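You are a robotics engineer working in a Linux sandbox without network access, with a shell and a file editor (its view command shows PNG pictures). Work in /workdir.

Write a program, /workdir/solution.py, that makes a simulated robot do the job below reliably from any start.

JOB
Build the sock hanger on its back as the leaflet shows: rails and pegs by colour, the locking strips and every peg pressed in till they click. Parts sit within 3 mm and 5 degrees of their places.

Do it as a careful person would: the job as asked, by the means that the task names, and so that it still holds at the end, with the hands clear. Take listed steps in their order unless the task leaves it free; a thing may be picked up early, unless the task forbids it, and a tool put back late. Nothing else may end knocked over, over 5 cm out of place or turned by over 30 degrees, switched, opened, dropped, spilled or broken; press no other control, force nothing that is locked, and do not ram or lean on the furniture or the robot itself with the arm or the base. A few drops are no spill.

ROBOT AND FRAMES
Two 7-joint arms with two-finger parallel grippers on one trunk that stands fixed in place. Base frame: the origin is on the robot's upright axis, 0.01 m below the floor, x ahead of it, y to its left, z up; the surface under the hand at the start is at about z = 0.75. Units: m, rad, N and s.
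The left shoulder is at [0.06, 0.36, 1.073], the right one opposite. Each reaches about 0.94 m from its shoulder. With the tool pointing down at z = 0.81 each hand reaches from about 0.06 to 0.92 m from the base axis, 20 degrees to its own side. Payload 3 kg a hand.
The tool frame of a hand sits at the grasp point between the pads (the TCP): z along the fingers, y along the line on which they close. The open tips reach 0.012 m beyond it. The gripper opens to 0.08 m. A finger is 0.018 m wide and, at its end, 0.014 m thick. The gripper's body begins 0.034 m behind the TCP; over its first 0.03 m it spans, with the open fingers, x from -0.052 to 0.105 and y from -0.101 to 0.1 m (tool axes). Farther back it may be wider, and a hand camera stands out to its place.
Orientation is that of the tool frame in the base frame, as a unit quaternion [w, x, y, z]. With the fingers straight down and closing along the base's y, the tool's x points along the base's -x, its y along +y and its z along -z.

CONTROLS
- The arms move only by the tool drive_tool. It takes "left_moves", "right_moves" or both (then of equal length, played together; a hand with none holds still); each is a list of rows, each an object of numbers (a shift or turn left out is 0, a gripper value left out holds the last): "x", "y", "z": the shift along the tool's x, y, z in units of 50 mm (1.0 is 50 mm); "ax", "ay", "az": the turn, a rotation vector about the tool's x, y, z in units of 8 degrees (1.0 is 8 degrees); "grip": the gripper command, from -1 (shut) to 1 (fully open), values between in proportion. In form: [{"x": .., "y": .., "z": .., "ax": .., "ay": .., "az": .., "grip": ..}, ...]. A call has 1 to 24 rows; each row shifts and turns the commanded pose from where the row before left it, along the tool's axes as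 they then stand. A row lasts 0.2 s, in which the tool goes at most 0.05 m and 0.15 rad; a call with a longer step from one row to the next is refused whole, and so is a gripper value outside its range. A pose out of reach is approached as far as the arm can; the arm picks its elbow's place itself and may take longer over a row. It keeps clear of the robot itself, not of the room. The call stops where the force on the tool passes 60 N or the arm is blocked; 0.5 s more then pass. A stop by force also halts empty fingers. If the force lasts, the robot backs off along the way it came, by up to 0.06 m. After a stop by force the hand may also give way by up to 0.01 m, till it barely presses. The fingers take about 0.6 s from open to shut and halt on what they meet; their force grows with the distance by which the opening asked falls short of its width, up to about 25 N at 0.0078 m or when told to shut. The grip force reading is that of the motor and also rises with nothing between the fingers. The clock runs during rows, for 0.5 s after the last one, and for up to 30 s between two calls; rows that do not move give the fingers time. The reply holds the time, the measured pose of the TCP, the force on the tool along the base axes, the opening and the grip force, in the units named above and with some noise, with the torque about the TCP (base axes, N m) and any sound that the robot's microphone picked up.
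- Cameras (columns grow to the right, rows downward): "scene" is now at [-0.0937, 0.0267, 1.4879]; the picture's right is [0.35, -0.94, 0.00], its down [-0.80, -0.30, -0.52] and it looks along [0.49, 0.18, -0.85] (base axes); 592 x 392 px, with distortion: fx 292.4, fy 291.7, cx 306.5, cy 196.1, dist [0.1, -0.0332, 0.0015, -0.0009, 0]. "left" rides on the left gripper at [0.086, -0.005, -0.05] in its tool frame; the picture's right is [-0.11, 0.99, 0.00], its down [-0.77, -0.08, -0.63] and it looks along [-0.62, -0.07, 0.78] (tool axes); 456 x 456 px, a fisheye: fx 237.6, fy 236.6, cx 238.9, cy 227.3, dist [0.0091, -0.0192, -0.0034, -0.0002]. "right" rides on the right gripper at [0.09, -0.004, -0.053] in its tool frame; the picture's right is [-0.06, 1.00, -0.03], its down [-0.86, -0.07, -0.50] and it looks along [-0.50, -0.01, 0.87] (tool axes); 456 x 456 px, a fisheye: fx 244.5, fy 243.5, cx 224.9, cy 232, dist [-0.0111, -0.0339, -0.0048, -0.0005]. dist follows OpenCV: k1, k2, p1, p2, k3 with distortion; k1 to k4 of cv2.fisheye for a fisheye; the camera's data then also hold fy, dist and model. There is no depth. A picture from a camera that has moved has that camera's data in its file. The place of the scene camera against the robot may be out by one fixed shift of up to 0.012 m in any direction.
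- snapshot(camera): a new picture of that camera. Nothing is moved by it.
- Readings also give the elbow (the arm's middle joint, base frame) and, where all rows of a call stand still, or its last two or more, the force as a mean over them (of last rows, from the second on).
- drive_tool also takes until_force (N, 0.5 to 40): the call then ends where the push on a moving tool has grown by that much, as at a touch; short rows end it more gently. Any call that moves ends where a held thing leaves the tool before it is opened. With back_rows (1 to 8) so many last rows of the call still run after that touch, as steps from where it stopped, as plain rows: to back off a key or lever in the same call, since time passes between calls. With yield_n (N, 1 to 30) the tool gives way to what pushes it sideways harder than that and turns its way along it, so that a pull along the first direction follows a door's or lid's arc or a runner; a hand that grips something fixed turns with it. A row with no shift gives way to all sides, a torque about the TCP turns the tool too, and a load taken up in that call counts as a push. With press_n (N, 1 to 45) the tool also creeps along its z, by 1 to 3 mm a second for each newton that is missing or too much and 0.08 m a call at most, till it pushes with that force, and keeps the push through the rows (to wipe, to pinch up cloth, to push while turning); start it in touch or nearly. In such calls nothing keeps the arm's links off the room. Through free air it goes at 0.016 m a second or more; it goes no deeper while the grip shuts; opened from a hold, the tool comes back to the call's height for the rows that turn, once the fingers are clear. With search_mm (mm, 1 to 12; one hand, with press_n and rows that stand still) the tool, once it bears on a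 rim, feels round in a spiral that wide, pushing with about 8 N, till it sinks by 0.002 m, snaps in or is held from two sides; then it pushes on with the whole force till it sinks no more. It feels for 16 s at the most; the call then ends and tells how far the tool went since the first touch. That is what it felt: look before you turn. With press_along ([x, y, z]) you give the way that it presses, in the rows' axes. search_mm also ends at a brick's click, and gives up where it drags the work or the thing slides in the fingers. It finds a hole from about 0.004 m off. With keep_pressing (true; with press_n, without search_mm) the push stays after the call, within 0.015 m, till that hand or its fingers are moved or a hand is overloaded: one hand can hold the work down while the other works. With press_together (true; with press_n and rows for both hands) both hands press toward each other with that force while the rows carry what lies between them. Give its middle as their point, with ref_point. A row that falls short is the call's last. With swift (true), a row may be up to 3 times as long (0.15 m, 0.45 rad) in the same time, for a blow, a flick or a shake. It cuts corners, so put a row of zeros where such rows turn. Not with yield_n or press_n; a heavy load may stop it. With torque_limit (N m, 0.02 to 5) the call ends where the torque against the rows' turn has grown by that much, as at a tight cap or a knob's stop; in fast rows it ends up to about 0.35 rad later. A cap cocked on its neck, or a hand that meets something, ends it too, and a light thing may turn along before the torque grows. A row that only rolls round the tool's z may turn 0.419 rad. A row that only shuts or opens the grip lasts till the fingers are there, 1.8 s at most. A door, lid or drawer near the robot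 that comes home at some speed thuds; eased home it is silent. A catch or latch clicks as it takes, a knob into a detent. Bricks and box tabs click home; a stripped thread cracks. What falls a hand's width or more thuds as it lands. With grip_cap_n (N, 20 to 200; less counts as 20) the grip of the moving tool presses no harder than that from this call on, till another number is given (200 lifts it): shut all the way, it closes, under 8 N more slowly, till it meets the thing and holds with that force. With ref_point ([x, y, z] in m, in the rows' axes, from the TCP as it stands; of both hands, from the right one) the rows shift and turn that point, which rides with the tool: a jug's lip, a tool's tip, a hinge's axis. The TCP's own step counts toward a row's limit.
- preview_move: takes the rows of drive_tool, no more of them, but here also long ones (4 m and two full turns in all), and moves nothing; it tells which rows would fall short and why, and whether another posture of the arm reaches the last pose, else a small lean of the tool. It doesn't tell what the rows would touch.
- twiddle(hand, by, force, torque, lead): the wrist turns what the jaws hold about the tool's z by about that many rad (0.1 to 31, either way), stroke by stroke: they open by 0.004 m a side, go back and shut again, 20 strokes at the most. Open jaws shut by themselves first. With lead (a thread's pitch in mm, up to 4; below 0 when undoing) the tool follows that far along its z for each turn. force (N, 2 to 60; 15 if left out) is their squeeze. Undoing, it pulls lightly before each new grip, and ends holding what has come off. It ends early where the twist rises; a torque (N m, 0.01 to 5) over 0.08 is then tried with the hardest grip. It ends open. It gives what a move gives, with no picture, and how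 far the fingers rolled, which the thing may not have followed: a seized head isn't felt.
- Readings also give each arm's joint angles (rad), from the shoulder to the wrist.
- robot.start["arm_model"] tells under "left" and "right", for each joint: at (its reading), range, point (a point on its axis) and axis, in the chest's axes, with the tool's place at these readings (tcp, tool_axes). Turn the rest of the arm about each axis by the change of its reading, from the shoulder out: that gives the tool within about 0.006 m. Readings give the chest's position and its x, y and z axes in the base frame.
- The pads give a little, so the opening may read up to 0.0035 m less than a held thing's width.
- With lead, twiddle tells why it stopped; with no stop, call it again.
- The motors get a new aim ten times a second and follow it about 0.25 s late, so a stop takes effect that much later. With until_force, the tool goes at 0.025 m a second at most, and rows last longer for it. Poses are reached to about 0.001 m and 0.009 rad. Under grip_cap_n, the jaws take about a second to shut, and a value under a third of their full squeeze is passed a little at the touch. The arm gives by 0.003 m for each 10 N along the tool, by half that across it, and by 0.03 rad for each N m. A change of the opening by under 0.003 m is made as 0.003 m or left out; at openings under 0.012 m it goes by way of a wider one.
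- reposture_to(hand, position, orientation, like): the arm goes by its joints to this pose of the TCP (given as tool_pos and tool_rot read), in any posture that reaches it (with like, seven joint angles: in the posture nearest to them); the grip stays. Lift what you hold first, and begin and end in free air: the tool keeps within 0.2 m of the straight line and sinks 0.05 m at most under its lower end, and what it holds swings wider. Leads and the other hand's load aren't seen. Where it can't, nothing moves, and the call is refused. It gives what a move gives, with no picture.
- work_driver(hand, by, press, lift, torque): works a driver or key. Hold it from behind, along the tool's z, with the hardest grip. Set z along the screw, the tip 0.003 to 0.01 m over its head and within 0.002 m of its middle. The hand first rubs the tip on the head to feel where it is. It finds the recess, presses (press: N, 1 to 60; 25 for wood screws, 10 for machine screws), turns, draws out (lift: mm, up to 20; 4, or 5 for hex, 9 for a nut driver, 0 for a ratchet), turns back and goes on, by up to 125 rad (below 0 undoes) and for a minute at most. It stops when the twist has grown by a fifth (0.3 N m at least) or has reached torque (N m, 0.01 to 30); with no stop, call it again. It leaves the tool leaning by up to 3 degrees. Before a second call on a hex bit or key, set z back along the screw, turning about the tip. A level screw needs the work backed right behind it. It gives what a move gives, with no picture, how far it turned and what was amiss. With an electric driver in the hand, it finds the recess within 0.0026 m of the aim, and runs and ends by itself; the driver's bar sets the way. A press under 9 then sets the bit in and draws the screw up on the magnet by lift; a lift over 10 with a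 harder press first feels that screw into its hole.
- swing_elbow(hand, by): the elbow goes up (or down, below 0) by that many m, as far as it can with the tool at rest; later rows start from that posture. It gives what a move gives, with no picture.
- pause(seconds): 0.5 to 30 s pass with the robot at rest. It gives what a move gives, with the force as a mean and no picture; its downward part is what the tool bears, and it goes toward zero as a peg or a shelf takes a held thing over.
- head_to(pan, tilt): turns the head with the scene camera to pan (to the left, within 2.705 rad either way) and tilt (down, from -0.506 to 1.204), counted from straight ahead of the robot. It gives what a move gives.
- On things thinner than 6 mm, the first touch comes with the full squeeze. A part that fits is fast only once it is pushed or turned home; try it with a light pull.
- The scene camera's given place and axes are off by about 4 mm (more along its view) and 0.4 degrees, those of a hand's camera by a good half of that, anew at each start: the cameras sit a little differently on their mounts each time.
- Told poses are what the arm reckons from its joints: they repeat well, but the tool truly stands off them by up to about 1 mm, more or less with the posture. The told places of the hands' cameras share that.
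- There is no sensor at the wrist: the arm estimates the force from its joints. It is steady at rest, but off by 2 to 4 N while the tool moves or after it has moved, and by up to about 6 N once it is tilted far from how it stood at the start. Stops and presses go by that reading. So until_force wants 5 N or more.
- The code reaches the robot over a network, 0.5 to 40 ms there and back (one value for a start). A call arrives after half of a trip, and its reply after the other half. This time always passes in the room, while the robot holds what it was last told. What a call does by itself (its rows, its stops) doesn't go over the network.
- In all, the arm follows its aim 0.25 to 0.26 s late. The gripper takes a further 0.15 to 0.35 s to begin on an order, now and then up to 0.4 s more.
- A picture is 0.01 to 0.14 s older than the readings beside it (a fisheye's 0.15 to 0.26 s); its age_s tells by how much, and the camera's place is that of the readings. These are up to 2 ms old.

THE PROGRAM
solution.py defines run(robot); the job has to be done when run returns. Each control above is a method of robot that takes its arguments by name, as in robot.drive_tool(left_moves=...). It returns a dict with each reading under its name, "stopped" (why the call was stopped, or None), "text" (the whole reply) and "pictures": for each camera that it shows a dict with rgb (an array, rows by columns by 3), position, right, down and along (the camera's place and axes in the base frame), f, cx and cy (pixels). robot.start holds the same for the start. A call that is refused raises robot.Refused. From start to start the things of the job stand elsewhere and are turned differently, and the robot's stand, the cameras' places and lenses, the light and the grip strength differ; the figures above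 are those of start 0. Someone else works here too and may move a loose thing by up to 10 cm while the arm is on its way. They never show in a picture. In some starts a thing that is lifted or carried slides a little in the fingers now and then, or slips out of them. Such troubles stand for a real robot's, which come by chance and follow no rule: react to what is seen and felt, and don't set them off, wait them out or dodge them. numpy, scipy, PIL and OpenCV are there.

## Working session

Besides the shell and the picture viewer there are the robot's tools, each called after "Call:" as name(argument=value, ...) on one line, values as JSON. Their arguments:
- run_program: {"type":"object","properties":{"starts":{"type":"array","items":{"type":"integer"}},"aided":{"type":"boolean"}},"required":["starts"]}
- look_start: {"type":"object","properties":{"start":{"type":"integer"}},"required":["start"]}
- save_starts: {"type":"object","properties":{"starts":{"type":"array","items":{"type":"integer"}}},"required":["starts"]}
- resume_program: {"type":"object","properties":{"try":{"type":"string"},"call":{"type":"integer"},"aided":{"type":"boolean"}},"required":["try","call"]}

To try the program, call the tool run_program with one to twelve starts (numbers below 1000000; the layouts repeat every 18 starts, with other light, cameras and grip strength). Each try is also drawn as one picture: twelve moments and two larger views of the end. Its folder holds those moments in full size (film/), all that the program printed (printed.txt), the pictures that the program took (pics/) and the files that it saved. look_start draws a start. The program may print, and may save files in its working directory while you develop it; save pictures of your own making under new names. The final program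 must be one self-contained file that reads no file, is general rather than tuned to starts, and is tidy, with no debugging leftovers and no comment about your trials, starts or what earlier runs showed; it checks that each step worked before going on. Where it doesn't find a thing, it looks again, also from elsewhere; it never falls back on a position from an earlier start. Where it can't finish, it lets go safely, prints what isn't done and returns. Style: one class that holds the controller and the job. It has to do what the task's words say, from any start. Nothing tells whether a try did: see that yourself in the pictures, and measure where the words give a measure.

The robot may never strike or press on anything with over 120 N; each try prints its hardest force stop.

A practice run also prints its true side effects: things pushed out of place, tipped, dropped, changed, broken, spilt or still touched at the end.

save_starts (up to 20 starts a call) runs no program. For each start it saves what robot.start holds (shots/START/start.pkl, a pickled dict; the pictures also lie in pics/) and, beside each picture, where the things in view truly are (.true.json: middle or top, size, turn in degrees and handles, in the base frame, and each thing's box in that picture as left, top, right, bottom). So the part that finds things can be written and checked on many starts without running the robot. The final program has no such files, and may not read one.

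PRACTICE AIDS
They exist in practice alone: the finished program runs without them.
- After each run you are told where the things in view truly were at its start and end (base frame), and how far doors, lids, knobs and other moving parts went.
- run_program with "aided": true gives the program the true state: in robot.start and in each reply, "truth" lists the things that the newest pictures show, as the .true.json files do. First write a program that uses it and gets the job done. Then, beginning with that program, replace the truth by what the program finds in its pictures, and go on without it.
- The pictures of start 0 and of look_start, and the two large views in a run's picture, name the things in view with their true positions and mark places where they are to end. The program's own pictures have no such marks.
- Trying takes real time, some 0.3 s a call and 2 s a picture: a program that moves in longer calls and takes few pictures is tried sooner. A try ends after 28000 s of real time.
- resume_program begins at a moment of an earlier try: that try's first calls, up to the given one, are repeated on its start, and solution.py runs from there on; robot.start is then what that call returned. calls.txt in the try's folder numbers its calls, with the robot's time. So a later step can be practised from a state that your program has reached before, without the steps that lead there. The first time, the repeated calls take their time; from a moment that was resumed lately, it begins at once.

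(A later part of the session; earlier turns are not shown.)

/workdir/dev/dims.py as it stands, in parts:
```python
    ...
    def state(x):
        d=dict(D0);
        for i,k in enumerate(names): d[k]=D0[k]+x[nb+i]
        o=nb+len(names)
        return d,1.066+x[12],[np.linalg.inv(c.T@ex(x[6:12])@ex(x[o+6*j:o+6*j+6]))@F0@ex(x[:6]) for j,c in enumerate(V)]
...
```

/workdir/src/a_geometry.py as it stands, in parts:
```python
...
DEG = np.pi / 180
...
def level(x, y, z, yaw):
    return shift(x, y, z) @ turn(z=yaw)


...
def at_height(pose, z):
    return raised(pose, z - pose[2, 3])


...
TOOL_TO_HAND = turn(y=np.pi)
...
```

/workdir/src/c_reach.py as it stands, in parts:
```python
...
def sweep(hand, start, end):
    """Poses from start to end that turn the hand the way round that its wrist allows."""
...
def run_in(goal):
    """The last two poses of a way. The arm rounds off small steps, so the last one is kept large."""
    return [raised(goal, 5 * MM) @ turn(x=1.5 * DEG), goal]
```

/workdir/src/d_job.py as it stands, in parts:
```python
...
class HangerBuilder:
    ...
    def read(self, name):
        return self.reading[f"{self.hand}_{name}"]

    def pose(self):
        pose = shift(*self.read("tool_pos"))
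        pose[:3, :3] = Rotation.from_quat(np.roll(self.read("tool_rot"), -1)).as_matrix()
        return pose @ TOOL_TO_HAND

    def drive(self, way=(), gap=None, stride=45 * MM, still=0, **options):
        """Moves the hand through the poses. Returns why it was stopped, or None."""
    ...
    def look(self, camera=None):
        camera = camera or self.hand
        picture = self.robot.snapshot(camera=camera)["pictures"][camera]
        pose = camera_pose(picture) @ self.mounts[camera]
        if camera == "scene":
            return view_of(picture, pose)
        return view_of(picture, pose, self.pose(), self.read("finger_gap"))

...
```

```bash
cd /workdir && cat dev/mk.sh dev/wrap.py dev/x_first.py dev/x_probe.py dev/vt.py dev/show.py
```

```text
#!/bin/sh
# mk.sh [dev class file]: builds solution.py
cd /workdir
if [ -n "$1" ]; then cat src/*.py dev/wrap.py "$@" > solution.py; else cat src/*.py > solution.py; fi
python3 -c "import ast;ast.parse(open('solution.py').read())" && wc -l solution.py


# ================================================================ development only
import pickle as _pickle, traceback as _traceback


class Tap:
    """Logs every call."""
    def __init__(self, robot):
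        self._robot, self.start, self.Refused = robot, robot.start, robot.Refused
        self.n, self.last, self.shots, self.tag = 0, robot.start, [], ''
        self.file = open('trace.txt', 'w')

    def note(self, *a):
        print(*a, file=self.file, flush=True)

    def __getattr__(self, name):
        def call(**kw):
            self.n += 1
            try:
                r = getattr(self._robot, name)(**kw)
            except self.Refused as e:
                self.note(self.n, name, 'REFUSED', e)
                raise
            if name == 'snapshot':
                self.shots.append(dict(n=self.n, tag=self.tag, cam=kw['camera'], pic=r['pictures'][kw['camera']], truth=r.get('truth'),
                                       reading={k: v for k, v in self.last.items() if k != 'pictures'}))
                self.note(self.n, 'snapshot', kw['camera'], '#%d' % (len(self.shots) - 1), self.tag)
            elif 'time' in r:
                self.last = r
                h = kw.get('hand') or ('right' if 'right_moves' in kw else 'left')
                known = set(self.start) | {'truth'}
                extra = {k: v for k, v in r.items() if k not in known and 'joints allow' not in k and 'mean force' not in k and 'stopped in' not in k}
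                q = r[h + '_tool_rot']
                p = np.eye(4); p[:3, :3] = Rotation.from_quat(np.roll(q, -1)).as_matrix(); p = p @ TOOL_TO_HAND
                lean = untwist(turn(z=-heading(p)) @ p)[3:5] / DEG
                self.note(self.n, name[:5], h[0], len(kw.get(h + '_moves', ())), {k: v for k, v in kw.items() if 'moves' not in k} or '', 't', r['time'],
                          r[h + '_tool_pos'], 'yaw %.1f lean %.1f %.1f' % (heading(p) / DEG, *lean), 'F', r[h + '_wrist_force'], 'gap', r[h + '_finger_gap'], r[h + '_grasp_force'],
                          ('STOP ' + r['stopped'].replace('the force on the tool changed by as much as was asked', 'FORCE').split('; the commanded')[0][:230]) if r['stopped'] else '', extra or '')
            return r
        return call


def _six(p):
    return np.array2string(untwist(p) / spread(1, 1, 1, 1, 1, 1), precision=2, suppress_small=True, max_line_width=200)


_fit = fit


def fit(things, guess, views, *a, **k):
    r = _fit(things, guess, views, *a, **k)
    TAP.note('      fit', things[0].colour, things[0].kind, len(things), 'v', len(views), 'at', np.round(r.pose[:3, 3] * 1000, 1), '%.1f' % (heading(r.pose) / DEG), 'd', _six(inv(guess) @ r.pose),
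             'sup %.2f share %.2f n %d' % (r.support, r.share, r.count))
    return r


def run(robot):
    global TAP
    TAP = Tap(robot)
    job = Dev(TAP)
    try:
        job.build()
    except Exception:
        print(_traceback.format_exc()[-1500:])
    finally:
        _pickle.dump(TAP.shots, open('shots.pkl', 'wb'))
        _pickle.dump({k: v for k, v in vars(job).items() if k not in ('robot', 'views')}, open('state.pkl', 'wb'))


class Dev(HangerBuilder):
    def over(self, home):
        return _six(inv(home) @ self.pose())
    def gripped(self):
        self.drive(still=2); TAP.tag = 'gripped'; v = self.look()
        fit([self.load], self.load.pose, [v], self.scale, spread(5, 1, 3, 0.5, 4, 2)); TAP.tag = ''
    def build(self):
        self.survey()
        for si, step in enumerate(self.steps[:4]):
            while any(s.part is None for s in step):
                plan = min((self.best_grip(p, s) for s in step if s.part is None for p in self.things
                            if (p.kind, p.colour) == (s.kind, s.colour) and p.base is not self.frame), key=lambda p: p.cost)
                part = plan.part
                TAP.note('==', part.name, plan.hand, '%.2f' % plan.cost, plan.info)
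                if not self.take(plan):
                    print('missed', part.name); return
                home = self.line_up(plan); TAP.note('   lined', self.over(home))
                self.drive([raised(home, -2 * MM)], until_force=7); TAP.note('   down', self.over(home))
                if part.kind != 'rail':
                    for f in (8, 15, 22, 30, 37, 45) if si < 3 else (45,):
                        self.drive(still=5, press_n=f); TAP.note('   pressed', f, self.over(home))
                        if 'click' in self.reading['text']:
                            TAP.note([l for l in self.reading['text'].split('\n') if 'click' in l]); break
                    self.drive(); TAP.note('   rest', self.over(home))
                self.load = None
                self.drive(gap=part.shape.size[1] * self.scale + 8 * MM)
                self.drive([raised(home, 55 * MM)], still=2)
                part.pose = plan.seat.holder.pose @ plan.seat.place @ plan.turned
                TAP.tag = 'check'; v = [self.look()]; TAP.tag = ''
                self.measure(self.frame, v)
                self.measure(part, v, loose=spread(3, 3, 6, 2, 4, 2))
                TAP.note('   seated', _six(inv(plan.seat.holder.pose @ plan.seat.place @ plan.turned) @ part.pose))
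                part.pose = plan.seat.holder.pose @ plan.seat.place @ plan.turned
                plan.seat.part, part.base = part, self.frame
        # reach test
        h = self.hand
        for r in (.76, .78, .79, .80, .81, .82, .4, .32, .30, .28, .26, .24, .4):
            g = level(*shoulder(h)[:2], .9, SIDE[h] * .6) @ shift(x=r)
            self.drive([raised(self.pose(), .05)] + sweep(h, raised(self.pose(), .05), g) if r == .76 else [g], still=1)
            TAP.note('reach', r, '%.4f %.4f' % (wrist_span(h, g), wrist_span(h, self.pose())), self.over(g), self.read('joint angles'))

class Dev(HangerBuilder):
    def build(self):
        self.hand = 'right'
        def mv(d, **kw):
            v = (self.pose() @ TOOL_TO_HAND)[:3, :3].T @ np.array(d, float) / 50
            r = self.reading = self.robot.drive_tool(right_moves=[dict(zip('xyz', v.tolist()), **kw), {}, {}])
            if 'heard' in r: print('HEARD', r['heard'], r['right_tool_pos'], r['right_mean force'])
            return r
        def ramp(tag, xy):
            for i in range(40):
                p = self.pose()[:2, 3]
                r = mv([*((xy - p) * 1000), -2])
                if 'heard' in r or r['right_mean force'][2] > 52: break
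            print(tag, r['right_tool_pos'], r['right_mean force'], r['right_moment'])
            while r['right_mean force'][2] > 3:
                p = self.pose()[:2, 3]
                r = mv([*((xy - p) * 1000), 3])
        xy = np.array([.5259, .0842])
        ramp('A', xy)
        mv([0, 0, 0], grip=-.4); mv([0, 0, 45]); mv([0, 0, 0], grip=-1); self.look(); mv([0, 0, -12])
        ramp('C', xy)
        mv([0, 0, 20]); self.look()
import sys,pickle,json,glob,time
sys.path.insert(0,'/workdir/dev'); sys.path.insert(0,'/workdir/tmp')
from sheet import sheet
for f in sorted(glob.glob('/workdir/src/*.py')): exec(compile(open(f).read(),f,'exec'))
np.set_printoptions(precision=2,suppress=True,linewidth=200)
def six(p): return untwist(p)/spread(1,1,1,1,1,1)
def hand_of(r,h):
    q=r[h+'_tool_rot'];P=shift(*r[h+'_tool_pos']);P[:3,:3]=Rotation.from_quat(q[1:]+q[:1]).as_matrix();return P@TOOL_TO_HAND
def overlay(view,things,scale,k=2,solids=(),flip=True):
    im=cv2.resize(np.clip(view.rgb[...,::-1],0,255).astype(np.uint8),None,fx=k,fy=k,interpolation=cv2.INTER_CUBIC)
    for t,pose in things:
        own=[(pose,t.shape.boxes*scale)] if t.kind=='frame' else []
        P,u,n,kind=usable_edges(view,t.shape.edges,pose,scale,[*own,*solids])
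        if not len(P): continue
        off,hit=find_steps(view,t.colour,u,n,kind,2)
        for a,b,o,h in zip(u,n,off,hit):
            p=(a+.5)*k-.5
            col=(0,255,0) if h and abs(o)<.8 else (0,0,255)
            cv2.circle(im,tuple(np.int32(p+.5)),1,col,-1)
            if h: cv2.line(im,tuple(np.int32(p+.5)),tuple(np.int32(p+.5+b*o*k*5)),(255,0,255),1)
    return np.ascontiguousarray(im[::-1,::-1]) if flip else im
def shots(run):
    S=pickle.load(open(f'/workdir/runs/{run}/shots.pkl','rb'));V=[]
    for s in S:
        c=s['cam'];v=view_of(s['pic'],camera_pose(s['pic']),*(() if c=='scene' else (hand_of(s['reading'],c),s['reading'][c+'_finger_gap'])))
        v.tag,v.cam,v.n,v.truth=s['tag'],c,s['n'],s['truth'];V.append(v)
    return V
def bgr(v):
    im=np.clip(v.rgb[...,::-1],0,255).astype(np.uint8)
    return np.ascontiguousarray(im if v.cam=='scene' else im[::-1,::-1])
def calibrated():
    from truth import truth
    for k,(run,s,q) in pickle.load(open('/workdir/tmp/cal2.pkl','rb')).items():
        V=shots(run)
        for v in V:
            if v.cam!='scene': v.pose=v.pose@q[v.cam].mount
        yield k,s,{h:q[h].pose for h in q},V,truth(k)
exec(open('/workdir/dev/vt.py').read())
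# show.py run cols scale idx...
S=pickle.load(open(f'/workdir/runs/{sys.argv[1]}/shots.pkl','rb'))
ims=[]
for i in map(int,sys.argv[4:]):
    im=S[i]['pic']['rgb'][...,::-1]
    im=np.ascontiguousarray(im[:,68:524] if S[i]['cam']=='scene' else im[::-1,::-1]);cv2.putText(im,str(i),(4,16),0,.6,(0,255,255),2);ims.append(im)
sheet(ims,int(sys.argv[2]),'/workdir/tmp/a.png',float(sys.argv[3]))
```

```bash
cd /workdir && ls runs && grep -n "==\|heard\|press_n\|until_force\|pressed\|down\|lined" runs/007_start9/trace.txt | sed -n '30,200p' | cut -c1-260 | tail -75
```

```text
002_start0
003_start0
004_start18
005_start0
005_start14
006_start19
006_start20
006_start21
006_start22
006_start23
006_start24
006_start25
006_start26
006_start27
006_start28
006_start29
006_start30
007_start9
008_start9
009_start9
321:   pressed 37 [ 2.76  3.15 -0.12  0.41 -0.15  0.01]
322:155 drive l 5 {'press_n': 45} t 240.5 [0.6138, -0.0232, 0.784] yaw -89.7 lean 0.6 -0.4 F [-6.9, 4.9, 44.9] gap 0.018 48.9  
323:   pressed 45 [ 3.16  3.95 -0.52  0.82 -0.23  0.01]
332:== blue peg 1 right 0.48 (41, 0, 0, 0, 18)
339:165 drive r 1 {'until_force': 12} t 260.1 [0.6083, -0.4178, 0.8056] yaw -71.6 lean -0.1 0.1 F [-0.6, 1.2, -0.1] gap 0.0291 0.1  
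356:   lined [-0.02 -0.35 12.51  0.04 -0.11 -0.02]
357:175 drive r 1 {'until_force': 7} t 272.3 [0.5708, 0.0806, 0.8117] yaw 0.5 lean 0.0 0.2 F [0.3, 0.0, -0.2] gap 0.0114 49.7 STOP stopped in row 1 (right hand): the force on the tool changed by as much as was asked; the commanded pose now lies on the row's li
358:   down [-0.54 -0.24  0.21  0.04 -0.11 -0.02]
359:176 drive r 5 {'press_n': 8} t 273.8 [0.572, 0.0816, 0.8116] yaw 0.5 lean 0.2 0.5 F [0.6, -0.6, 7.4] gap 0.0114 49.2  
360:   pressed 8 [ 0.67  0.75  0.12  0.27  0.12 -0.02]
361:177 drive r 5 {'press_n': 15} t 275.4 [0.5724, 0.0821, 0.8115] yaw 0.5 lean 0.2 0.3 F [-0.4, -1.0, 14.1] gap 0.0114 49.6  
362:   pressed 15 [ 1.07  1.25  0.02  0.27  0.   -0.02]
363:178 drive r 5 {'press_n': 22} t 276.9 [0.5727, 0.083, 0.8117] yaw 0.5 lean 0.2 0.3 F [-1.6, -2.0, 21.1] gap 0.0114 49.3  
364:   pressed 22 [ 1.38  2.14  0.22  0.27  0.   -0.02]
365:179 drive r 5 {'press_n': 30} t 278.4 [0.5737, 0.0835, 0.8114] yaw 0.5 lean 0.3 0.3 F [-2.0, -3.8, 30.4] gap 0.0114 48.9  
366:   pressed 30 [ 2.38  2.64 -0.07  0.39  0.   -0.02]
367:180 drive r 5 {'press_n': 37} t 279.9 [0.574, 0.0839, 0.8113] yaw 0.3 lean 0.3 0.2 F [-3.8, -4.1, 35.6] gap 0.0114 49.3  
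368:   pressed 37 [ 2.69  3.03 -0.17  0.39 -0.11 -0.13]
369:181 drive r 5 {'press_n': 45} t 281.4 [0.5749, 0.085, 0.8112] yaw 0.5 lean 0.6 0.1 F [-4.5, -5.0, 46.0] gap 0.0114 49.0  
370:   pressed 45 [ 3.6   4.13 -0.26  0.62 -0.23 -0.01]
379:== blue peg 9 right 0.21 (41, 0, 0, 0, 18)
384:189 drive r 1 {'until_force': 12} t 293.1 [0.6833, -0.3472, 0.806] yaw 78.6 lean 0.1 -0.2 F [0.5, -0.2, 0.2] gap 0.0294 0.1  
401:   lined [ 0.1  -0.59 13.2   0.14  0.11 -0.19]
402:199 drive r 1 {'until_force': 7} t 305.0 [0.5262, 0.084, 0.8164] yaw 1.1 lean 0.3 0.1 F [0.0, -0.7, 2.0] gap 0.0114 49.0 STOP stopped in row 1 (right hand): the force on the tool changed by as much as was asked; the commanded pose now lies on the row's lin
403:   down [ 0.24  0.3   5.5   0.25 -0.01 -0.19]
404:200 drive r 5 {'press_n': 8} t 306.6 [0.5262, 0.0843, 0.8107] yaw 1.1 lean 0.3 -0.0 F [0.4, -1.0, 3.7] gap 0.0114 48.6  
405:   pressed 8 [ 0.26  0.59 -0.2   0.25 -0.12 -0.19]
406:201 drive r 5 {'press_n': 15} t 308.1 [0.5267, 0.0854, 0.8106] yaw 1.1 lean 0.3 -0.3 F [-0.2, -2.7, 13.8] gap 0.0114 48.6  
407:   pressed 15 [ 0.78  1.67 -0.3   0.24 -0.47 -0.19]
408:202 drive r 5 {'press_n': 22} t 309.6 [0.5275, 0.0861, 0.8106] yaw 1.1 lean 0.5 -0.5 F [0.3, -2.7, 21.0] gap 0.0114 48.9  
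409:   pressed 22 [ 1.6   2.36 -0.3   0.36 -0.58 -0.19]
410:203 drive r 5 {'press_n': 30} t 311.1 [0.5277, 0.0865, 0.8105] yaw 1.1 lean 0.6 -0.5 F [-1.3, -3.1, 28.4] gap 0.0114 49.1  
411:   pressed 30 [ 1.81  2.75 -0.4   0.47 -0.58 -0.19]
412:204 drive r 5 {'press_n': 37} t 312.6 [0.5281, 0.0874, 0.8102] yaw 1.1 lean 0.6 -0.5 F [-1.5, -4.3, 36.0] gap 0.0114 48.6  
413:   pressed 37 [ 2.23  3.64 -0.7   0.47 -0.58 -0.19]
414:205 drive r 5 {'press_n': 45} t 314.2 [0.5282, 0.0876, 0.8101] yaw 1.3 lean 0.7 -0.6 F [-3.5, -6.1, 44.5] gap 0.0114 49.2  
415:   pressed 45 [ 2.33  3.84 -0.8   0.59 -0.7  -0.07]
424:== blue peg 4 right 0.48 (41, 0, 0, 0, 11)
429:213 drive r 1 {'until_force': 12} t 324.7 [0.511, -0.3138, 0.8051] yaw -63.3 lean -0.2 0.1 F [0.3, -0.1, 0.4] gap 0.0222 0.0  
446:   lined [-0.41  0.85 13.29 -0.16 -0.14 -0.34]
447:223 drive r 1 {'until_force': 7} t 336.3 [0.4791, 0.0876, 0.8107] yaw 0.5 lean -0.3 0.1 F [0.6, -1.1, 2.0] gap 0.0114 49.2 STOP stopped in row 1 (right hand): the force on the tool changed by as much as was asked; the commanded pose now lies on the row's l
448:   down [-0.25  0.56 -0.01 -0.28 -0.14  0.11]
449:224 drive r 5 {'press_n': 8} t 337.8 [0.4794, 0.0875, 0.8106] yaw 0.6 lean -0.1 0.1 F [0.0, -1.6, 7.4] gap 0.0114 48.8  
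450:   pressed 8 [ 0.05  0.46 -0.11 -0.05 -0.15  0.23]
451:225 drive r 5 {'press_n': 15} t 339.3 [0.4801, 0.088, 0.8106] yaw 0.6 lean -0.1 0.0 F [0.3, -2.4, 13.1] gap 0.0114 49.6  
452:   pressed 15 [ 0.75  0.95 -0.1  -0.05 -0.26  0.23]
453:226 drive r 5 {'press_n': 22} t 340.9 [0.4805, 0.0884, 0.8105] yaw 0.6 lean 0.0 0.1 F [-0.9, -2.6, 21.2] gap 0.0114 48.9  
454:   pressed 22 [ 1.15  1.35 -0.2   0.06 -0.15  0.23]
455:227 drive r 5 {'press_n': 30} t 342.4 [0.481, 0.0892, 0.8102] yaw 0.6 lean 0.0 -0.0 F [-1.5, -4.7, 31.1] gap 0.0114 49.1  
456:   pressed 30 [ 1.66  2.15 -0.5   0.06 -0.26  0.23]
457:228 drive r 5 {'press_n': 37} t 343.9 [0.4813, 0.0894, 0.8101] yaw 0.6 lean 0.1 -0.1 F [-2.5, -4.6, 36.7] gap 0.0114 49.0  
458:   pressed 37 [ 1.96  2.35 -0.6   0.18 -0.38  0.23]
459:229 drive r 5 {'press_n': 45} t 345.4 [0.4824, 0.0903, 0.8101] yaw 0.6 lean 0.2 -0.3 F [-4.3, -5.2, 44.5] gap 0.0114 48.9  
460:   pressed 45 [ 3.06  3.24 -0.59  0.29 -0.61  0.23]
469:== yellow peg 7 right 0.08 (41, 0, 0, 0, 18)
474:237 drive r 1 {'until_force': 12} t 356.8 [0.5811, -0.3129, 0.8063] yaw -6.3 lean 0.1 0.1 F [0.3, 0.7, 0.3] gap 0.0294 0.1  
491:   lined [-0.17  0.07 12.94  0.15 -0.22 -0.18]
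492:247 drive r 1 {'until_force': 7} t 368.3 [0.5821, 0.0224, 0.8105] yaw -1.3 lean -0.2 0.1 F [0.0, -0.7, 1.9] gap 0.0114 49.1 STOP stopped in row 1 (right hand): the force on the tool changed by as much as was asked; the commanded pose now lies on the row's 
493:   down [-0.29  0.06 -0.86  0.15 -0.22 -0.18]
494:248 drive r 5 {'press_n': 45} t 369.8 [0.5871, 0.0247, 0.8094] yaw -1.1 lean 0.1 0.1 F [-1.0, -4.3, 40.4] gap 0.0114 48.8  
495:   pressed 45 [ 4.67  2.46 -1.92  0.49 -0.21 -0.06]
504:== yellow peg 5 right 0.14 (41, 0, 0, 0, 18)
509:256 drive r 1 {'until_force': 12} t 381.3 [0.6461, -0.3813, 0.8058] yaw -41.9 lean -0.1 0.1 F [0.0, -0.8, 1.1] gap 0.0294 0.1  
526:   lined [-0.54  0.4  12.21  0.2   0.43  0.  ]
527:266 drive r 1 {'until_force': 7} t 392.9 [0.5364, 0.0249, 0.8108] yaw 0.2 lean 0.3 0.2 F [-0.1, 0.0, 3.3] gap 0.0114 49.0  
528:   down [ 0.92  0.56 -0.29  0.2  -0.02  0.  ]
529:267 drive r 5 {'press_n': 45} t 394.4 [0.5398, 0.0275, 0.8103] yaw 0.2 lean 0.6 -0.3 F [-5.7, -5.2, 45.1] gap 0.0114 48.9  
530:   pressed 45 [ 4.33  3.14 -0.78  0.43 -0.6   0.  ]
539:== yellow peg 8 right 0.22 (41, 0, 0, 0, 18)
544:275 drive r 1 {'until_force': 12} t 405.0 [0.5489, -0.278, 0.8065] yaw -69.1 lean -0.3 0.2 F [-1.0, 0.0, 1.6] gap 0.0294 0.0  
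561:   lined [ 0.26 -0.03 12.99  0.19 -0.17 -0.1 ]
562:285 drive r 1 {'until_force': 7} t 416.0 [0.492, 0.0281, 0.8187] yaw -0.2 lean 0.2 0.1 F [0.3, -0.2, 3.4] gap 0.0114 49.0 STOP stopped in row 1 (right hand): the force on the tool changed by as much as was asked; the commanded pose now lies on the row's li
563:   down [ 0.76  0.45  7.09  0.07  0.06 -0.1 ]
564:286 drive r 5 {'press_n': 45} t 417.5 [0.4942, 0.0317, 0.811] yaw -0.1 lean 0.5 -0.3 F [-3.8, -4.8, 42.2] gap 0.0114 49.2  {'heard': 'snap'}
565:   pressed 45 [ 2.96  4.04 -0.62  0.3  -0.39  0.02]
```

View /workdir/start0/pics/000_scene.png

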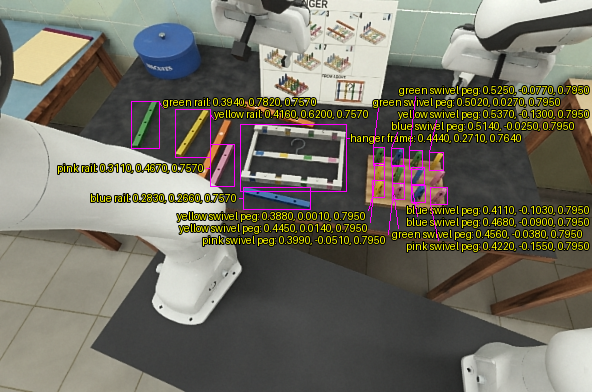

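```bash
cd /workdir && ls runs/007_start9 && grep -n "heard" runs/007_start9/trace.txt | cut -c1-60,150-500; grep -c . runs/007_start9/calls.txt; sed -n '196,201p;284,288p' runs/007_start9/calls.txt | cut -c1-300
cat > dev/x_probe.py <<'E'

class Dev(HangerBuilder):
    def build(self):
        self.hand = 'right'
        def mv(d, **kw):
            v = (self.pose() @ TOOL_TO_HAND)[:3, :3].T @ np.array(d, float) / 50
            r = self.reading = self.robot.drive_tool(right_moves=[dict(zip('xyz', v.tolist()), **kw), {}, {}])
            if 'heard' in r: print('HEARD', r['heard'], r['right_tool_pos'], r['right_mean force'])
            return r
        def ramp(tag, xy):
            for i in range(40):
                p = self.pose()[:2, 3]
                r = mv([*((xy - p) * 1000), -2.5])
                if 'heard' in r or r['right_mean force'][2] > 46: break
            print(tag, r['right_tool_pos'], r['right_mean force'], r['right_moment'])
            z0 = r['right_tool_pos'][2]
            while r['right_mean force'][2] > -4 and r['right_tool_pos'][2] < z0 + .003:
                p = self.pose()[:2, 3]
                r = mv([*((xy - p) * 1000), 3 if r['right_mean force'][2] > 6 else 1.5])
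            print('  pull', r['right_tool_pos'], r['right_mean force'])
            self.look()
            return r['right_mean force'][2] < -4
        start = self.pose()
        for name, xy in (('mid', (.5259, .0842)), ('near', (.5259 - .0485, .0842 - .0009))):
            for yaw in (1, 91, 181) if name == 'mid' else (181, 91, 1):
                g = level(*xy, .826, yaw * DEG)
                self.drive([at_height(self.pose(), .826)], until_force=8)
                self.drive(sweep('right', self.pose(), g) + run_in(g), still=2)
                if ramp('%s %d' % (name, yaw), np.array(xy)): return
E
grep -n "fit white frame" runs/007_start9/trace.txt | sed -n '20,24p' | cut -c1-200; python3 -c "
import pickle,sys
from types import SimpleNamespace
s=pickle.load(open('/workdir/runs/007_start9/state.pkl','rb'));print(s['scale'],s['table'])"; sed -n '386,401p' runs/007_start9/trace.txt | cut -c1-220
```

```text
calls.txt
film
film.png
pics
printed.txt
shots.pkl
solution.py
state.pkl
trace.txt
273:128 drive l 5 {'press_n': 22} t 206.7 [0.4372, -0.0192, 
318:153 drive l 5 {'press_n': 30} t 237.4 [0.6125, -0.0224, 
564:286 drive r 5 {'press_n': 45} t 417.5 [0.4942, 0.0317, 0
304
196 302.7 s drive_tool
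197 302.7 s snapshot
198 303.8 s drive_tool
199 305.0 s drive_tool
200 306.6 s drive_tool
201 308.1 s drive_tool
284 414.8 s drive_tool
285 416.0 s drive_tool
286 417.5 s drive_tool
287 418.2 s drive_tool
288 420.1 s drive_tool
286:      fit white frame 5 v 1 at [523.5 -20.7 749.2] 0.3 d [ 2.95 -2.53 -0.53  0.02 -0.11  0.08] sup 0.61 share 0.74 n 576
303:      fit white frame 6 v 1 at [524.7 -20.7 749.3] 0.3 d [ 1.18 -0.    0.05  0.04  0.17 -0.01] sup 0.82 share 0.84 n 507
307:      fit white frame 6 v 1 at [525.  -20.7 749.7] 0.4 d [ 0.35 -0.02  0.36 -0.06 -0.09  0.03] sup 0.71 share 0.79 n 368
329:      fit white frame 6 v 1 at [524.7 -22.5 749.3] 1.7 d [-0.31 -1.76 -0.35  0.04  0.04  1.38] sup 0.65 share 0.78 n 517
348:      fit white frame 7 v 1 at [524.2 -21.7 749.7] 1.5 d [-0.48  0.78  0.38 -0.05  0.13 -0.19] sup 0.88 share 0.94 n 761
0.9420156666240299 0.7489645045847318
191 drive r 2  t 295.2 [0.6833, -0.3472, 0.806] yaw 78.6 lean 0.1 -0.2 F [0.6, 0.5, 0.6] gap 0.0114 49.4  
192 snapshot right #56 gripped
      fit blue peg 1 v 1 at [ 682.9 -347.7  754.3] 76.8 d [-0.87  0.09 -1.49  0.01  1.76 -1.67] sup 0.58 share 0.89 n 74
193 drive r 3  t 296.3 [0.6831, -0.3474, 0.822] yaw 78.6 lean 0.1 -0.2 F [0.2, -0.2, 1.0] gap 0.0114 49.6  
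194 drive r 18  t 300.6 [0.5258, 0.0837, 0.8931] yaw 1.1 lean -0.2 -0.1 F [-0.2, 0.3, 0.1] gap 0.0114 49.7  
195 snapshot right #57 
      fit blue peg 1 v 1 at [526.  84. 843.] 1.1 d [ 0.06  0.36  0.16 -0.08  0.08  0.  ] sup 0.55 share 0.90 n 73
      fit white frame 8 v 1 at [528.  -18.1 749.4] 1.2 d [0.06 0.01 0.38 0.05 0.03 0.03] sup 0.89 share 0.92 n 815
      fit blue rail 1 v 1 at [525.7  84.  756.7] 1.2 d [ 0.01  0.27  0.02 -0.    0.    0.14] sup 0.81 share 0.95 n 114
196 drive r 7  t 302.7 [0.5254, 0.0833, 0.8285] yaw 1.1 lean 0.1 0.2 F [-0.2, -0.9, 0.3] gap 0.0114 48.7  
197 snapshot right #58 
      fit blue peg 1 v 1 at [525.2  83.7 778.3] 1.0 d [-0.14 -0.19 -0.09 -0.08 -0.08 -0.13] sup 0.46 share 0.68 n 74
      fit white frame 8 v 1 at [528.1 -18.1 749.1] 1.1 d [ 0.12 -0.01 -0.3  -0.04 -0.01 -0.04] sup 0.84 share 0.88 n 615
      fit blue rail 1 v 1 at [525.8  84.1 756.4] 1.2 d [-0.05  0.13  0.11 -0.   -0.01  0.03] sup 0.84 share 0.94 n 94
198 drive r 2  t 303.8 [0.5261, 0.0831, 0.8241] yaw 1.1 lean 0.2 0.2 F [0.3, -0.6, 0.2] gap 0.0114 48.8  
   lined [ 0.1  -0.59 13.2   0.14  0.11 -0.19]
```

```bash
cd /workdir && sed -i 's/.5259 - .0485, .0842 - .0009/.5259 - .0490, .0842 - .0010/' dev/x_probe.py && sh dev/mk.sh dev/x_probe.py
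```

```text
1022 solution.py
```

Call:
resume_program(try="007_start9", call=198)

```text
start 9: the program ran to its end; ended at 510 s after 180 calls; force stops 0; side effects: sa blue peg0 is still touched; picture: runs/010_start9/film.png
truly, at the start (base frame, m): hanger frame middle [0.519, -0.018, 0.761], turned -90.0 degrees; blue rail middle [0.484, 0.348, 0.755], turned 116.0 degrees; yellow rail middle [0.63, 0.428, 0.755], turned 93.0 degrees; green rail middle [0.546, 0.185, 0.755], turned 97.0 degrees; pink rail middle [0.674, -0.019, 0.755], turned -180.0 degrees; blue swivel peg middle [0.683, -0.347, 0.789], turned -14.0 degrees; blue swivel peg middle [0.51, -0.314, 0.789], turned -152.0 degrees; blue swivel peg middle [0.607, -0.418, 0.789], turned 17.0 degrees; yellow swivel peg middle [0.645, -0.382, 0.789], turned -132.0 degrees; yellow swivel peg middle [0.581, -0.313, 0.789], turned -94.0 degrees; yellow swivel peg middle [0.548, -0.279, 0.789], turned 22.0 degrees; green swivel peg middle [0.543, -0.349, 0.789], turned -110.0 degrees; green swivel peg middle [0.575, -0.383, 0.789], turned -26.0 degrees; green swivel peg middle [0.651, -0.312, 0.789], turned -51.0 degrees; pink swivel peg middle [0.586, -0.243, 0.789], turned -146.0 degrees; pink swivel peg middle [0.618, -0.278, 0.789], turned -44.0 degrees
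truly, at the end (base frame, m): hanger frame middle [0.526, -0.019, 0.761], turned -89.0 degrees; blue rail middle [0.525, 0.083, 0.762], turned 91.0 degrees; yellow rail middle [0.526, 0.015, 0.762], turned 91.0 degrees; green rail middle [0.527, -0.053, 0.762], turned 91.0 degrees; pink rail middle [0.528, -0.122, 0.762], turned -89.0 degrees; blue swivel peg middle [0.476, 0.083, 0.797], turned -89.0 degrees; blue swivel peg middle [0.51, -0.314, 0.789], turned -152.0 degrees; blue swivel peg middle [0.574, 0.083, 0.794], turned 89.0 degrees; yellow swivel peg middle [0.645, -0.382, 0.789], turned -132.0 degrees; yellow swivel peg middle [0.58, -0.313, 0.789], turned -94.0 degrees; yellow swivel peg middle [0.548, -0.279, 0.789], turned 22.0 degrees; green swivel peg middle [0.542, -0.349, 0.789], turned -110.0 degrees; green swivel peg middle [0.575, -0.383, 0.789], turned -26.0 degrees; green swivel peg middle [0.651, -0.312, 0.789], turned -51.0 degrees; pink swivel peg middle [0.586, -0.243, 0.789], turned -146.0 degrees; pink swivel peg middle [0.618, -0.278, 0.789], turned -44.0 degrees
mid 1 [0.5265, 0.0846, 0.8101] [-1.02, -0.12, 49.64] [-0.21, 0.32, -0.14]
  pull [0.5265, 0.0845, 0.8134] [0.46, -0.07, 0.42]
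mid 91 [0.5265, 0.0847, 0.8101] [-0.03, -2.35, 46.9] [-0.14, 0.2, -0.02]
  pull [0.5266, 0.0841, 0.8143] [-0.51, -0.76, -0.04]
mid 181 [0.5265, 0.0847, 0.8098] [-0.01, 0.08, 46.14] [-0.29, 0.46, -0.03]
  pull [0.5261, 0.084, 0.8151] [0.1, -0.06, 0.77]
near 181 [0.4771, 0.0839, 0.8093] [0.25, -0.97, 50.31] [-0.23, 0.29, 0.08]
  pull [0.4761, 0.0835, 0.8139] [0.62, -0.14, 0.66]
near 91 [0.4773, 0.0838, 0.809] [0.22, 0.56, 49.03] [-0.16, 0.12, 0.07]
  pull [0.4768, 0.0827, 0.8121] [1.3, -0.19, -0.03]
near 1 [0.4776, 0.0838, 0.8089] [-1.4, -2.14, 49.17] [-0.01, 0.42, -0.01]
  pull [0.4764, 0.0829, 0.8123] [1.27, 0.16, 1.28]
```

```bash
cd /workdir && sed -n '484,503p;553,572p' runs/007_start9/trace.txt | cut -c1-200; sed -n '262,285p;306,322p' runs/007_start9/trace.txt | cut -c1-170
```

```text
      fit yellow rail 1 v 1 at [532.5  22.2 757. ] 0.1 d [-0.32 -0.14 -0.08  0.    0.01  0.08] sup 0.97 share 0.99 n 140
244 drive r 7  t 365.7 [0.5823, 0.0224, 0.8298] yaw 0.0 lean -0.7 0.7 F [0.1, -0.8, 0.8] gap 0.0114 48.6  
245 snapshot right #68 
      fit yellow peg 1 v 1 at [581.4  22.6 779.2] -178.8 d [-0.15 -0.21  0.25 -0.18 -0.04  0.71] sup 0.75 share 0.92 n 74
      fit white frame 10 v 1 at [533.  -11.  749.6] 0.1 d [ 0.32  0.6   0.01  0.03 -0.05  0.05] sup 0.66 share 0.78 n 832
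      fit yellow rail 1 v 1 at [532.8  22.7 756.8] 0.1 d [ 0.04 -0.07 -0.14 -0.    0.01 -0.07] sup 0.87 share 0.93 n 134
246 drive r 2  t 366.9 [0.5823, 0.0225, 0.8243] yaw -1.3 lean -0.2 0.1 F [0.3, -0.5, 1.3] gap 0.0114 49.1  
   lined [-0.17  0.07 12.94  0.15 -0.22 -0.18]
247 drive r 1 {'until_force': 7} t 368.3 [0.5821, 0.0224, 0.8105] yaw -1.3 lean -0.2 0.1 F [0.0, -0.7, 1.9] gap 0.0114 49.1 STOP stopped in row 1 (right hand): the force on the tool changed by as much
   down [-0.29  0.06 -0.86  0.15 -0.22 -0.18]
248 drive r 5 {'press_n': 45} t 369.8 [0.5871, 0.0247, 0.8094] yaw -1.1 lean 0.1 0.1 F [-1.0, -4.3, 40.4] gap 0.0114 48.8  
   pressed 45 [ 4.67  2.46 -1.92  0.49 -0.21 -0.06]
249 drive r 1  t 370.5 [0.5874, 0.0248, 0.8092] yaw -1.1 lean 0.2 -0.1 F [-0.6, -4.5, 39.9] gap 0.0114 48.9  
   rest [ 4.97  2.56 -2.11  0.61 -0.44 -0.06]
250 drive r 1  t 372.8 [0.588, 0.0247, 0.8092] yaw -1.1 lean 0.2 -0.1 F [-0.4, -0.2, 0.6] gap 0.0192 0.1  
251 drive r 4  t 374.1 [0.5774, 0.0198, 0.8437] yaw -1.0 lean -0.8 0.9 F [-0.8, -0.4, 1.0] gap 0.0192 0.0  
252 snapshot right #69 check
      fit white frame 10 v 1 at [535.9  -8.5 749.2] 0.0 d [ 2.83  2.51 -0.39 -0.18 -0.05 -0.09] sup 0.70 share 0.77 n 909
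      fit yellow peg 1 v 1 at [582.   25.9 761.4] 179.7 d [-0.18 -3.06  0.64  0.7  -1.56 -0.35] sup 0.44 share 0.66 n 89
   seated [ 2.7  -0.59  1.1   0.52 -1.61 -0.26]
      fit white frame 12 v 1 at [540.2  -7.  749. ] -0.3 d [-0.03 -0.57  0.07  0.06 -0.1  -0.02] sup 0.73 share 0.81 n 926
      fit yellow rail 1 v 1 at [540.2  27.5 756.3] -0.2 d [ 0.32  0.06  0.04 -0.    0.01  0.05] sup 0.99 share 1.00 n 62
282 drive r 7  t 413.7 [0.4905, 0.0264, 0.83] yaw -0.1 lean 0.0 -0.1 F [-0.2, -0.8, 1.5] gap 0.0114 48.9  
283 snapshot right #78 
      fit yellow peg 1 v 1 at [490.6  26.6 779.1] 178.9 d [-0.01 -0.09  0.03 -0.09 -0.01 -0.94] sup 0.00 share 0.57 n 74
      fit white frame 12 v 1 at [540.2  -6.7 748.9] -0.4 d [ 0.02  0.29 -0.13 -0.08  0.07 -0.05] sup 0.68 share 0.78 n 839
      fit yellow rail 1 v 1 at [540.1  27.8 756.1] -0.2 d [-0.11  0.02  0.01 -0.    0.    0.09] sup 0.82 share 0.96 n 45
284 drive r 2  t 414.8 [0.4915, 0.0276, 0.8246] yaw -0.2 lean 0.3 -0.1 F [0.6, -0.7, 1.0] gap 0.0114 49.0  
   lined [ 0.26 -0.03 12.99  0.19 -0.17 -0.1 ]
285 drive r 1 {'until_force': 7} t 416.0 [0.492, 0.0281, 0.8187] yaw -0.2 lean 0.2 0.1 F [0.3, -0.2, 3.4] gap 0.0114 49.0 STOP stopped in row 1 (right hand): the force on the tool changed by as much a
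   down [ 0.76  0.45  7.09  0.07  0.06 -0.1 ]
286 drive r 5 {'press_n': 45} t 417.5 [0.4942, 0.0317, 0.811] yaw -0.1 lean 0.5 -0.3 F [-3.8, -4.8, 42.2] gap 0.0114 49.2  {'heard': 'snap'}
   pressed 45 [ 2.96  4.04 -0.62  0.3  -0.39  0.02]
287 drive r 1  t 418.2 [0.4944, 0.0321, 0.811] yaw -0.1 lean 0.6 -0.3 F [-3.4, -3.7, 41.6] gap 0.0114 49.2  
   rest [ 3.16  4.44 -0.62  0.42 -0.39  0.02]
288 drive r 1  t 420.1 [0.4944, 0.0327, 0.8099] yaw -0.1 lean 0.6 -0.3 F [0.5, 0.8, 1.1] gap 0.0192 0.1  
289 drive r 4  t 421.4 [0.4882, 0.0235, 0.8476] yaw -0.1 lean -0.2 0.6 F [0.4, -1.4, 0.1] gap 0.0192 0.0  
290 snapshot right #79 check
      fit white frame 12 v 1 at [543.6  -2.3 748.5] -0.6 d [ 3.39  4.44 -0.3   0.15 -0.03 -0.26] sup 0.71 share 0.75 n 900
      fit yellow peg 1 v 1 at [490.4  30.1 761.6] 178.8 d [ 0.82 -2.16  0.87  0.84 -2.03 -1.04] sup 0.17 share 0.59 n 93
123 snapshot left #43 
      fit orange strip 1 v 1 at [435.6 -19.  786.8] -89.4 d [ 0.33 -0.11  0.66  0.02  0.1   0.01] sup 1.00 share 1.00 n 106
      fit white frame 5 v 1 at [520.5 -18.2 749.8] 0.3 d [-0.03 -0.1   0.5  -0.09  0.19 -0.03] sup 0.77 share 0.82 n 441
124 drive l 2  t 200.9 [0.4356, -0.0179, 0.7962] yaw -89.8 lean 0.2 -0.3 F [0.0, 0.1, 0.8] gap 0.0183 48.5  
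   lined [-0.24 -0.16 10.4   0.16 -0.18 -0.14]
125 drive l 1 {'until_force': 7} t 202.2 [0.4359, -0.0178, 0.7865] yaw -89.8 lean 0.2 -0.2 F [-0.4, 0.5, 1.1] gap 0.0183 49.0 STOP stopped in row 1 (left hand): the force
   down [-0.36  0.14  0.7   0.16 -0.02 -0.14]
126 drive l 5 {'press_n': 8} t 203.7 [0.4364, -0.0183, 0.7864] yaw -89.8 lean 0.2 -0.2 F [-0.6, 1.0, 7.5] gap 0.0183 49.0  
   pressed 8 [ 0.14  0.63  0.6   0.16 -0.02 -0.14]
127 drive l 5 {'press_n': 15} t 205.2 [0.4368, -0.0185, 0.7864] yaw -89.8 lean 0.2 -0.2 F [-1.0, 1.5, 13.5] gap 0.0183 49.3  
   pressed 15 [ 0.35  1.03  0.6   0.16 -0.02 -0.14]
128 drive l 5 {'press_n': 22} t 206.7 [0.4372, -0.0192, 0.7853] yaw -89.8 lean 0.2 -0.2 F [-2.9, 3.7, 20.6] gap 0.0183 48.8  {'heard': 'snap'}
   pressed 22 [ 1.05  1.43 -0.5   0.24 -0.1  -0.14]
129 drive l 5 {'press_n': 30} t 208.3 [0.4377, -0.0197, 0.7853] yaw -89.8 lean 0.2 -0.2 F [-3.1, 4.0, 28.8] gap 0.0183 49.2  
   pressed 30 [ 1.55  1.93 -0.5   0.24 -0.1  -0.14]
130 drive l 5 {'press_n': 37} t 209.8 [0.4386, -0.0206, 0.7852] yaw -89.8 lean 0.4 -0.2 F [-2.5, 3.2, 34.1] gap 0.0183 48.8  
   pressed 37 [ 2.45  2.82 -0.6   0.4  -0.1  -0.14]
131 drive l 5 {'press_n': 45} t 211.3 [0.439, -0.021, 0.7851] yaw -89.8 lean 0.5 -0.5 F [-5.1, 6.3, 43.7] gap 0.0183 49.5  
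   pressed 45 [ 2.85  3.22 -0.7   0.48 -0.35 -0.14]
132 drive l 1  t 212.0 [0.439, -0.021, 0.7851] yaw -89.8 lean 0.5 -0.5 F [-5.1, 6.1, 43.7] gap 0.0183 49.2  
   rest [ 2.85  3.22 -0.7   0.48 -0.35 -0.14]
133 drive l 1  t 214.2 [0.4391, -0.021, 0.7849] yaw -89.8 lean 0.3 -0.5 F [-0.7, 1.3, -0.9] gap 0.0273 0.0  
134 drive l 4  t 215.5 [0.4327, -0.0154, 0.8206] yaw -89.8 lean -0.4 0.2 F [-0.2, 0.1, -1.1] gap 0.0273 0.0  
135 snapshot left #44 check
      fit orange strip 1 v 1 at [609.5 -20.  786.7] 90.4 d [ 0.05  0.07  0.67 -0.   -0.   -0.  ] sup 0.78 share 0.91 n 105
      fit white frame 6 v 1 at [525.  -20.7 749.7] 0.4 d [ 0.35 -0.02  0.36 -0.06 -0.09  0.03] sup 0.71 share 0.79 n 368
148 drive l 2  t 229.8 [0.6104, -0.0204, 0.7953] yaw -89.7 lean -0.4 -0.2 F [0.5, 0.6, 0.5] gap 0.018 48.8  
   lined [ 0.38  0.52 10.77 -0.16 -0.07  0.01]
149 drive l 1 {'until_force': 7} t 231.4 [0.6101, -0.0208, 0.7857] yaw -89.7 lean -0.0 -0.2 F [0.3, 1.6, 0.5] gap 0.018 48.8 STOP stopped in row 1 (left hand): the force 
   down [0.75 0.26 1.17 0.25 0.01 0.01]
150 drive l 5 {'press_n': 8} t 232.9 [0.6104, -0.0206, 0.7856] yaw -89.7 lean -0.0 -0.2 F [0.2, 2.1, 8.2] gap 0.018 48.8  
   pressed 8 [0.55 0.56 1.07 0.25 0.01 0.01]
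151 drive l 5 {'press_n': 15} t 234.4 [0.6109, -0.0212, 0.7855] yaw -89.8 lean -0.0 -0.2 F [-0.1, 1.2, 13.1] gap 0.018 48.9  
   pressed 15 [ 1.15  1.06  0.97  0.25  0.01 -0.15]
152 drive l 5 {'press_n': 22} t 235.9 [0.6112, -0.0215, 0.7854] yaw -89.8 lean -0.0 -0.2 F [-2.6, 3.8, 21.8] gap 0.018 48.8  
   pressed 22 [ 1.45  1.36  0.87  0.25  0.01 -0.15]
153 drive l 5 {'press_n': 30} t 237.4 [0.6125, -0.0224, 0.7844] yaw -89.8 lean 0.1 -0.2 F [-4.6, 3.2, 28.8] gap 0.018 49.3  {'heard': 'snap'}
   pressed 30 [ 2.36  2.66 -0.12  0.33 -0.07 -0.15]
154 drive l 5 {'press_n': 37} t 239.0 [0.613, -0.0228, 0.7844] yaw -89.7 lean 0.2 -0.3 F [-5.5, 4.9, 36.4] gap 0.018 48.7  
   pressed 37 [ 2.76  3.15 -0.12  0.41 -0.15  0.01]
155 drive l 5 {'press_n': 45} t 240.5 [0.6138, -0.0232, 0.784] yaw -89.7 lean 0.6 -0.4 F [-6.9, 4.9, 44.9] gap 0.018 48.9  
```

```bash
cd /workdir && python3 dev/show.py 010_start9 3 1.0 0 1 2 3 4 5
```

```text
(no output)
```

View /workdir/tmp/a.png

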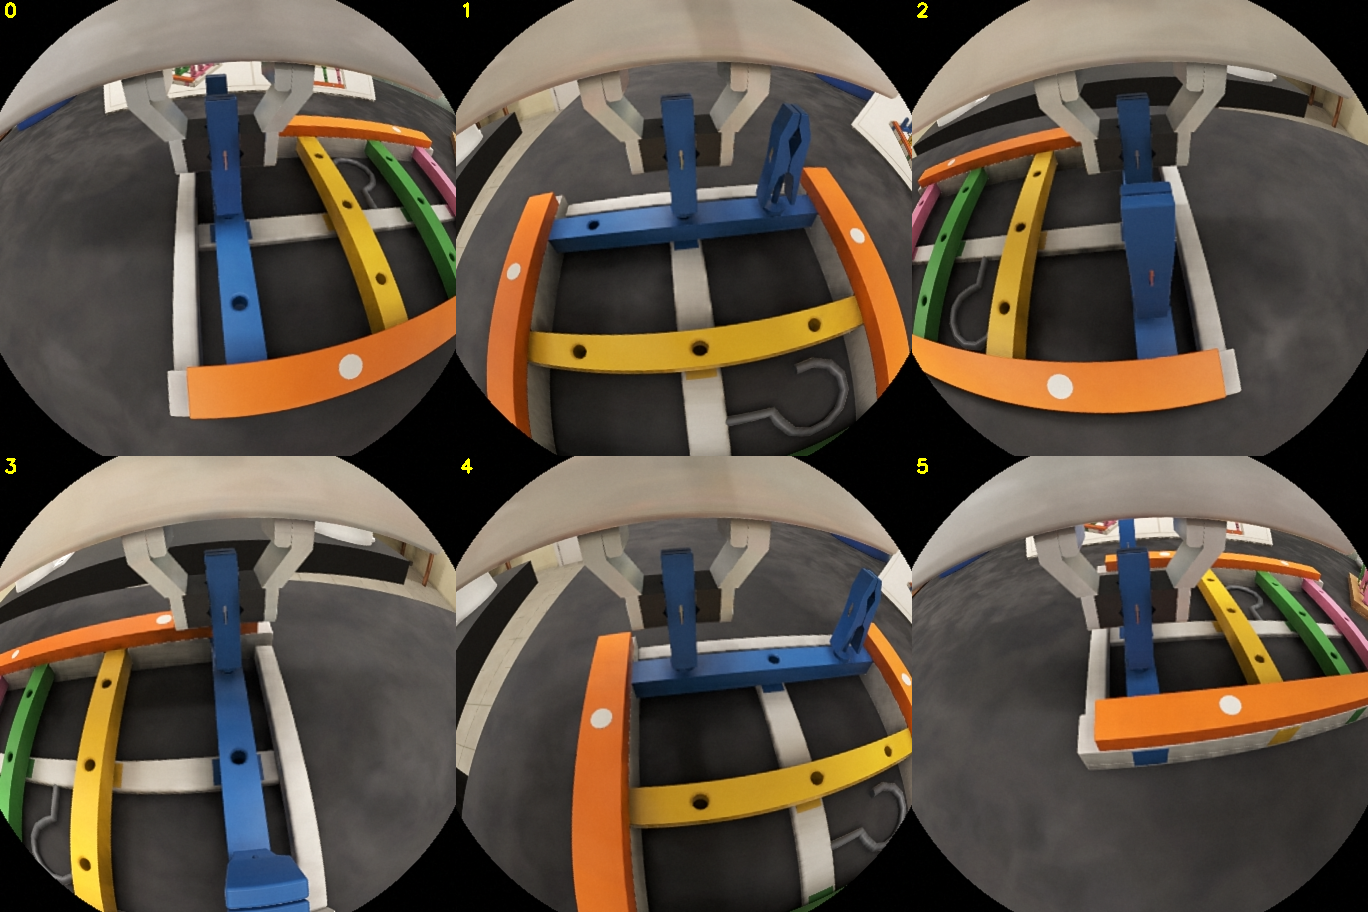

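```bash
cd /workdir && cat > dev/x_probe.py <<'E'

class Dev(HangerBuilder):
    def build(self):
        self.hand = 'right'
        def mv(d, **kw):
            v = (self.pose() @ TOOL_TO_HAND)[:3, :3].T @ np.array(d, float) / 50
            r = self.reading = self.robot.drive_tool(right_moves=[dict(zip('xyz', v.tolist()), **kw), {}, {}])
            if 'heard' in r: print('HEARD', r['heard'], r['right_tool_pos'], r['right_mean force'])
            return r
        def ramp(tag, xy):
            for i in range(40):
                p = self.pose()[:2, 3]
                r = mv([*((xy - p) * 1000), -2.5])
                if 'heard' in r or r['right_mean force'][2] > 46: break
            print(tag, r['right_tool_pos'], r['right_mean force'], r['right_moment'])
        def pull(xy):
            r = self.reading
            z0 = r['right_tool_pos'][2]
            while r['right_wrist_force'][2] > -4 and r['right_tool_pos'][2] < z0 + .005:
                p = self.pose()[:2, 3]
                r = mv([*((xy - p) * 700), 3 if r['right_wrist_force'][2] > 6 else 1.5])
            print('  pull', r['right_tool_pos'], r['right_mean force'], r['right_moment'])
            self.look()
            return r['right_mean force'][2] < -4
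        xy = self.pose()[:2, 3] + (0, .0006)
        if xy[1] < .05:
            ramp('slow', xy)
            if pull(xy): return
        else:
            mv([0, .6, -6])
        for k in range(3):
            self.drive(still=5, press_n=45, **({'search_mm': 3} if k == 2 else {}))
            print('fast', self.read('tool_pos'), self.read('wrist_force'), self.reading.get('heard'))
            if k == 2: print(self.reading['text'])
            if pull(xy): return
E
sh dev/mk.sh dev/x_probe.py
```

```text
1028 solution.py
```

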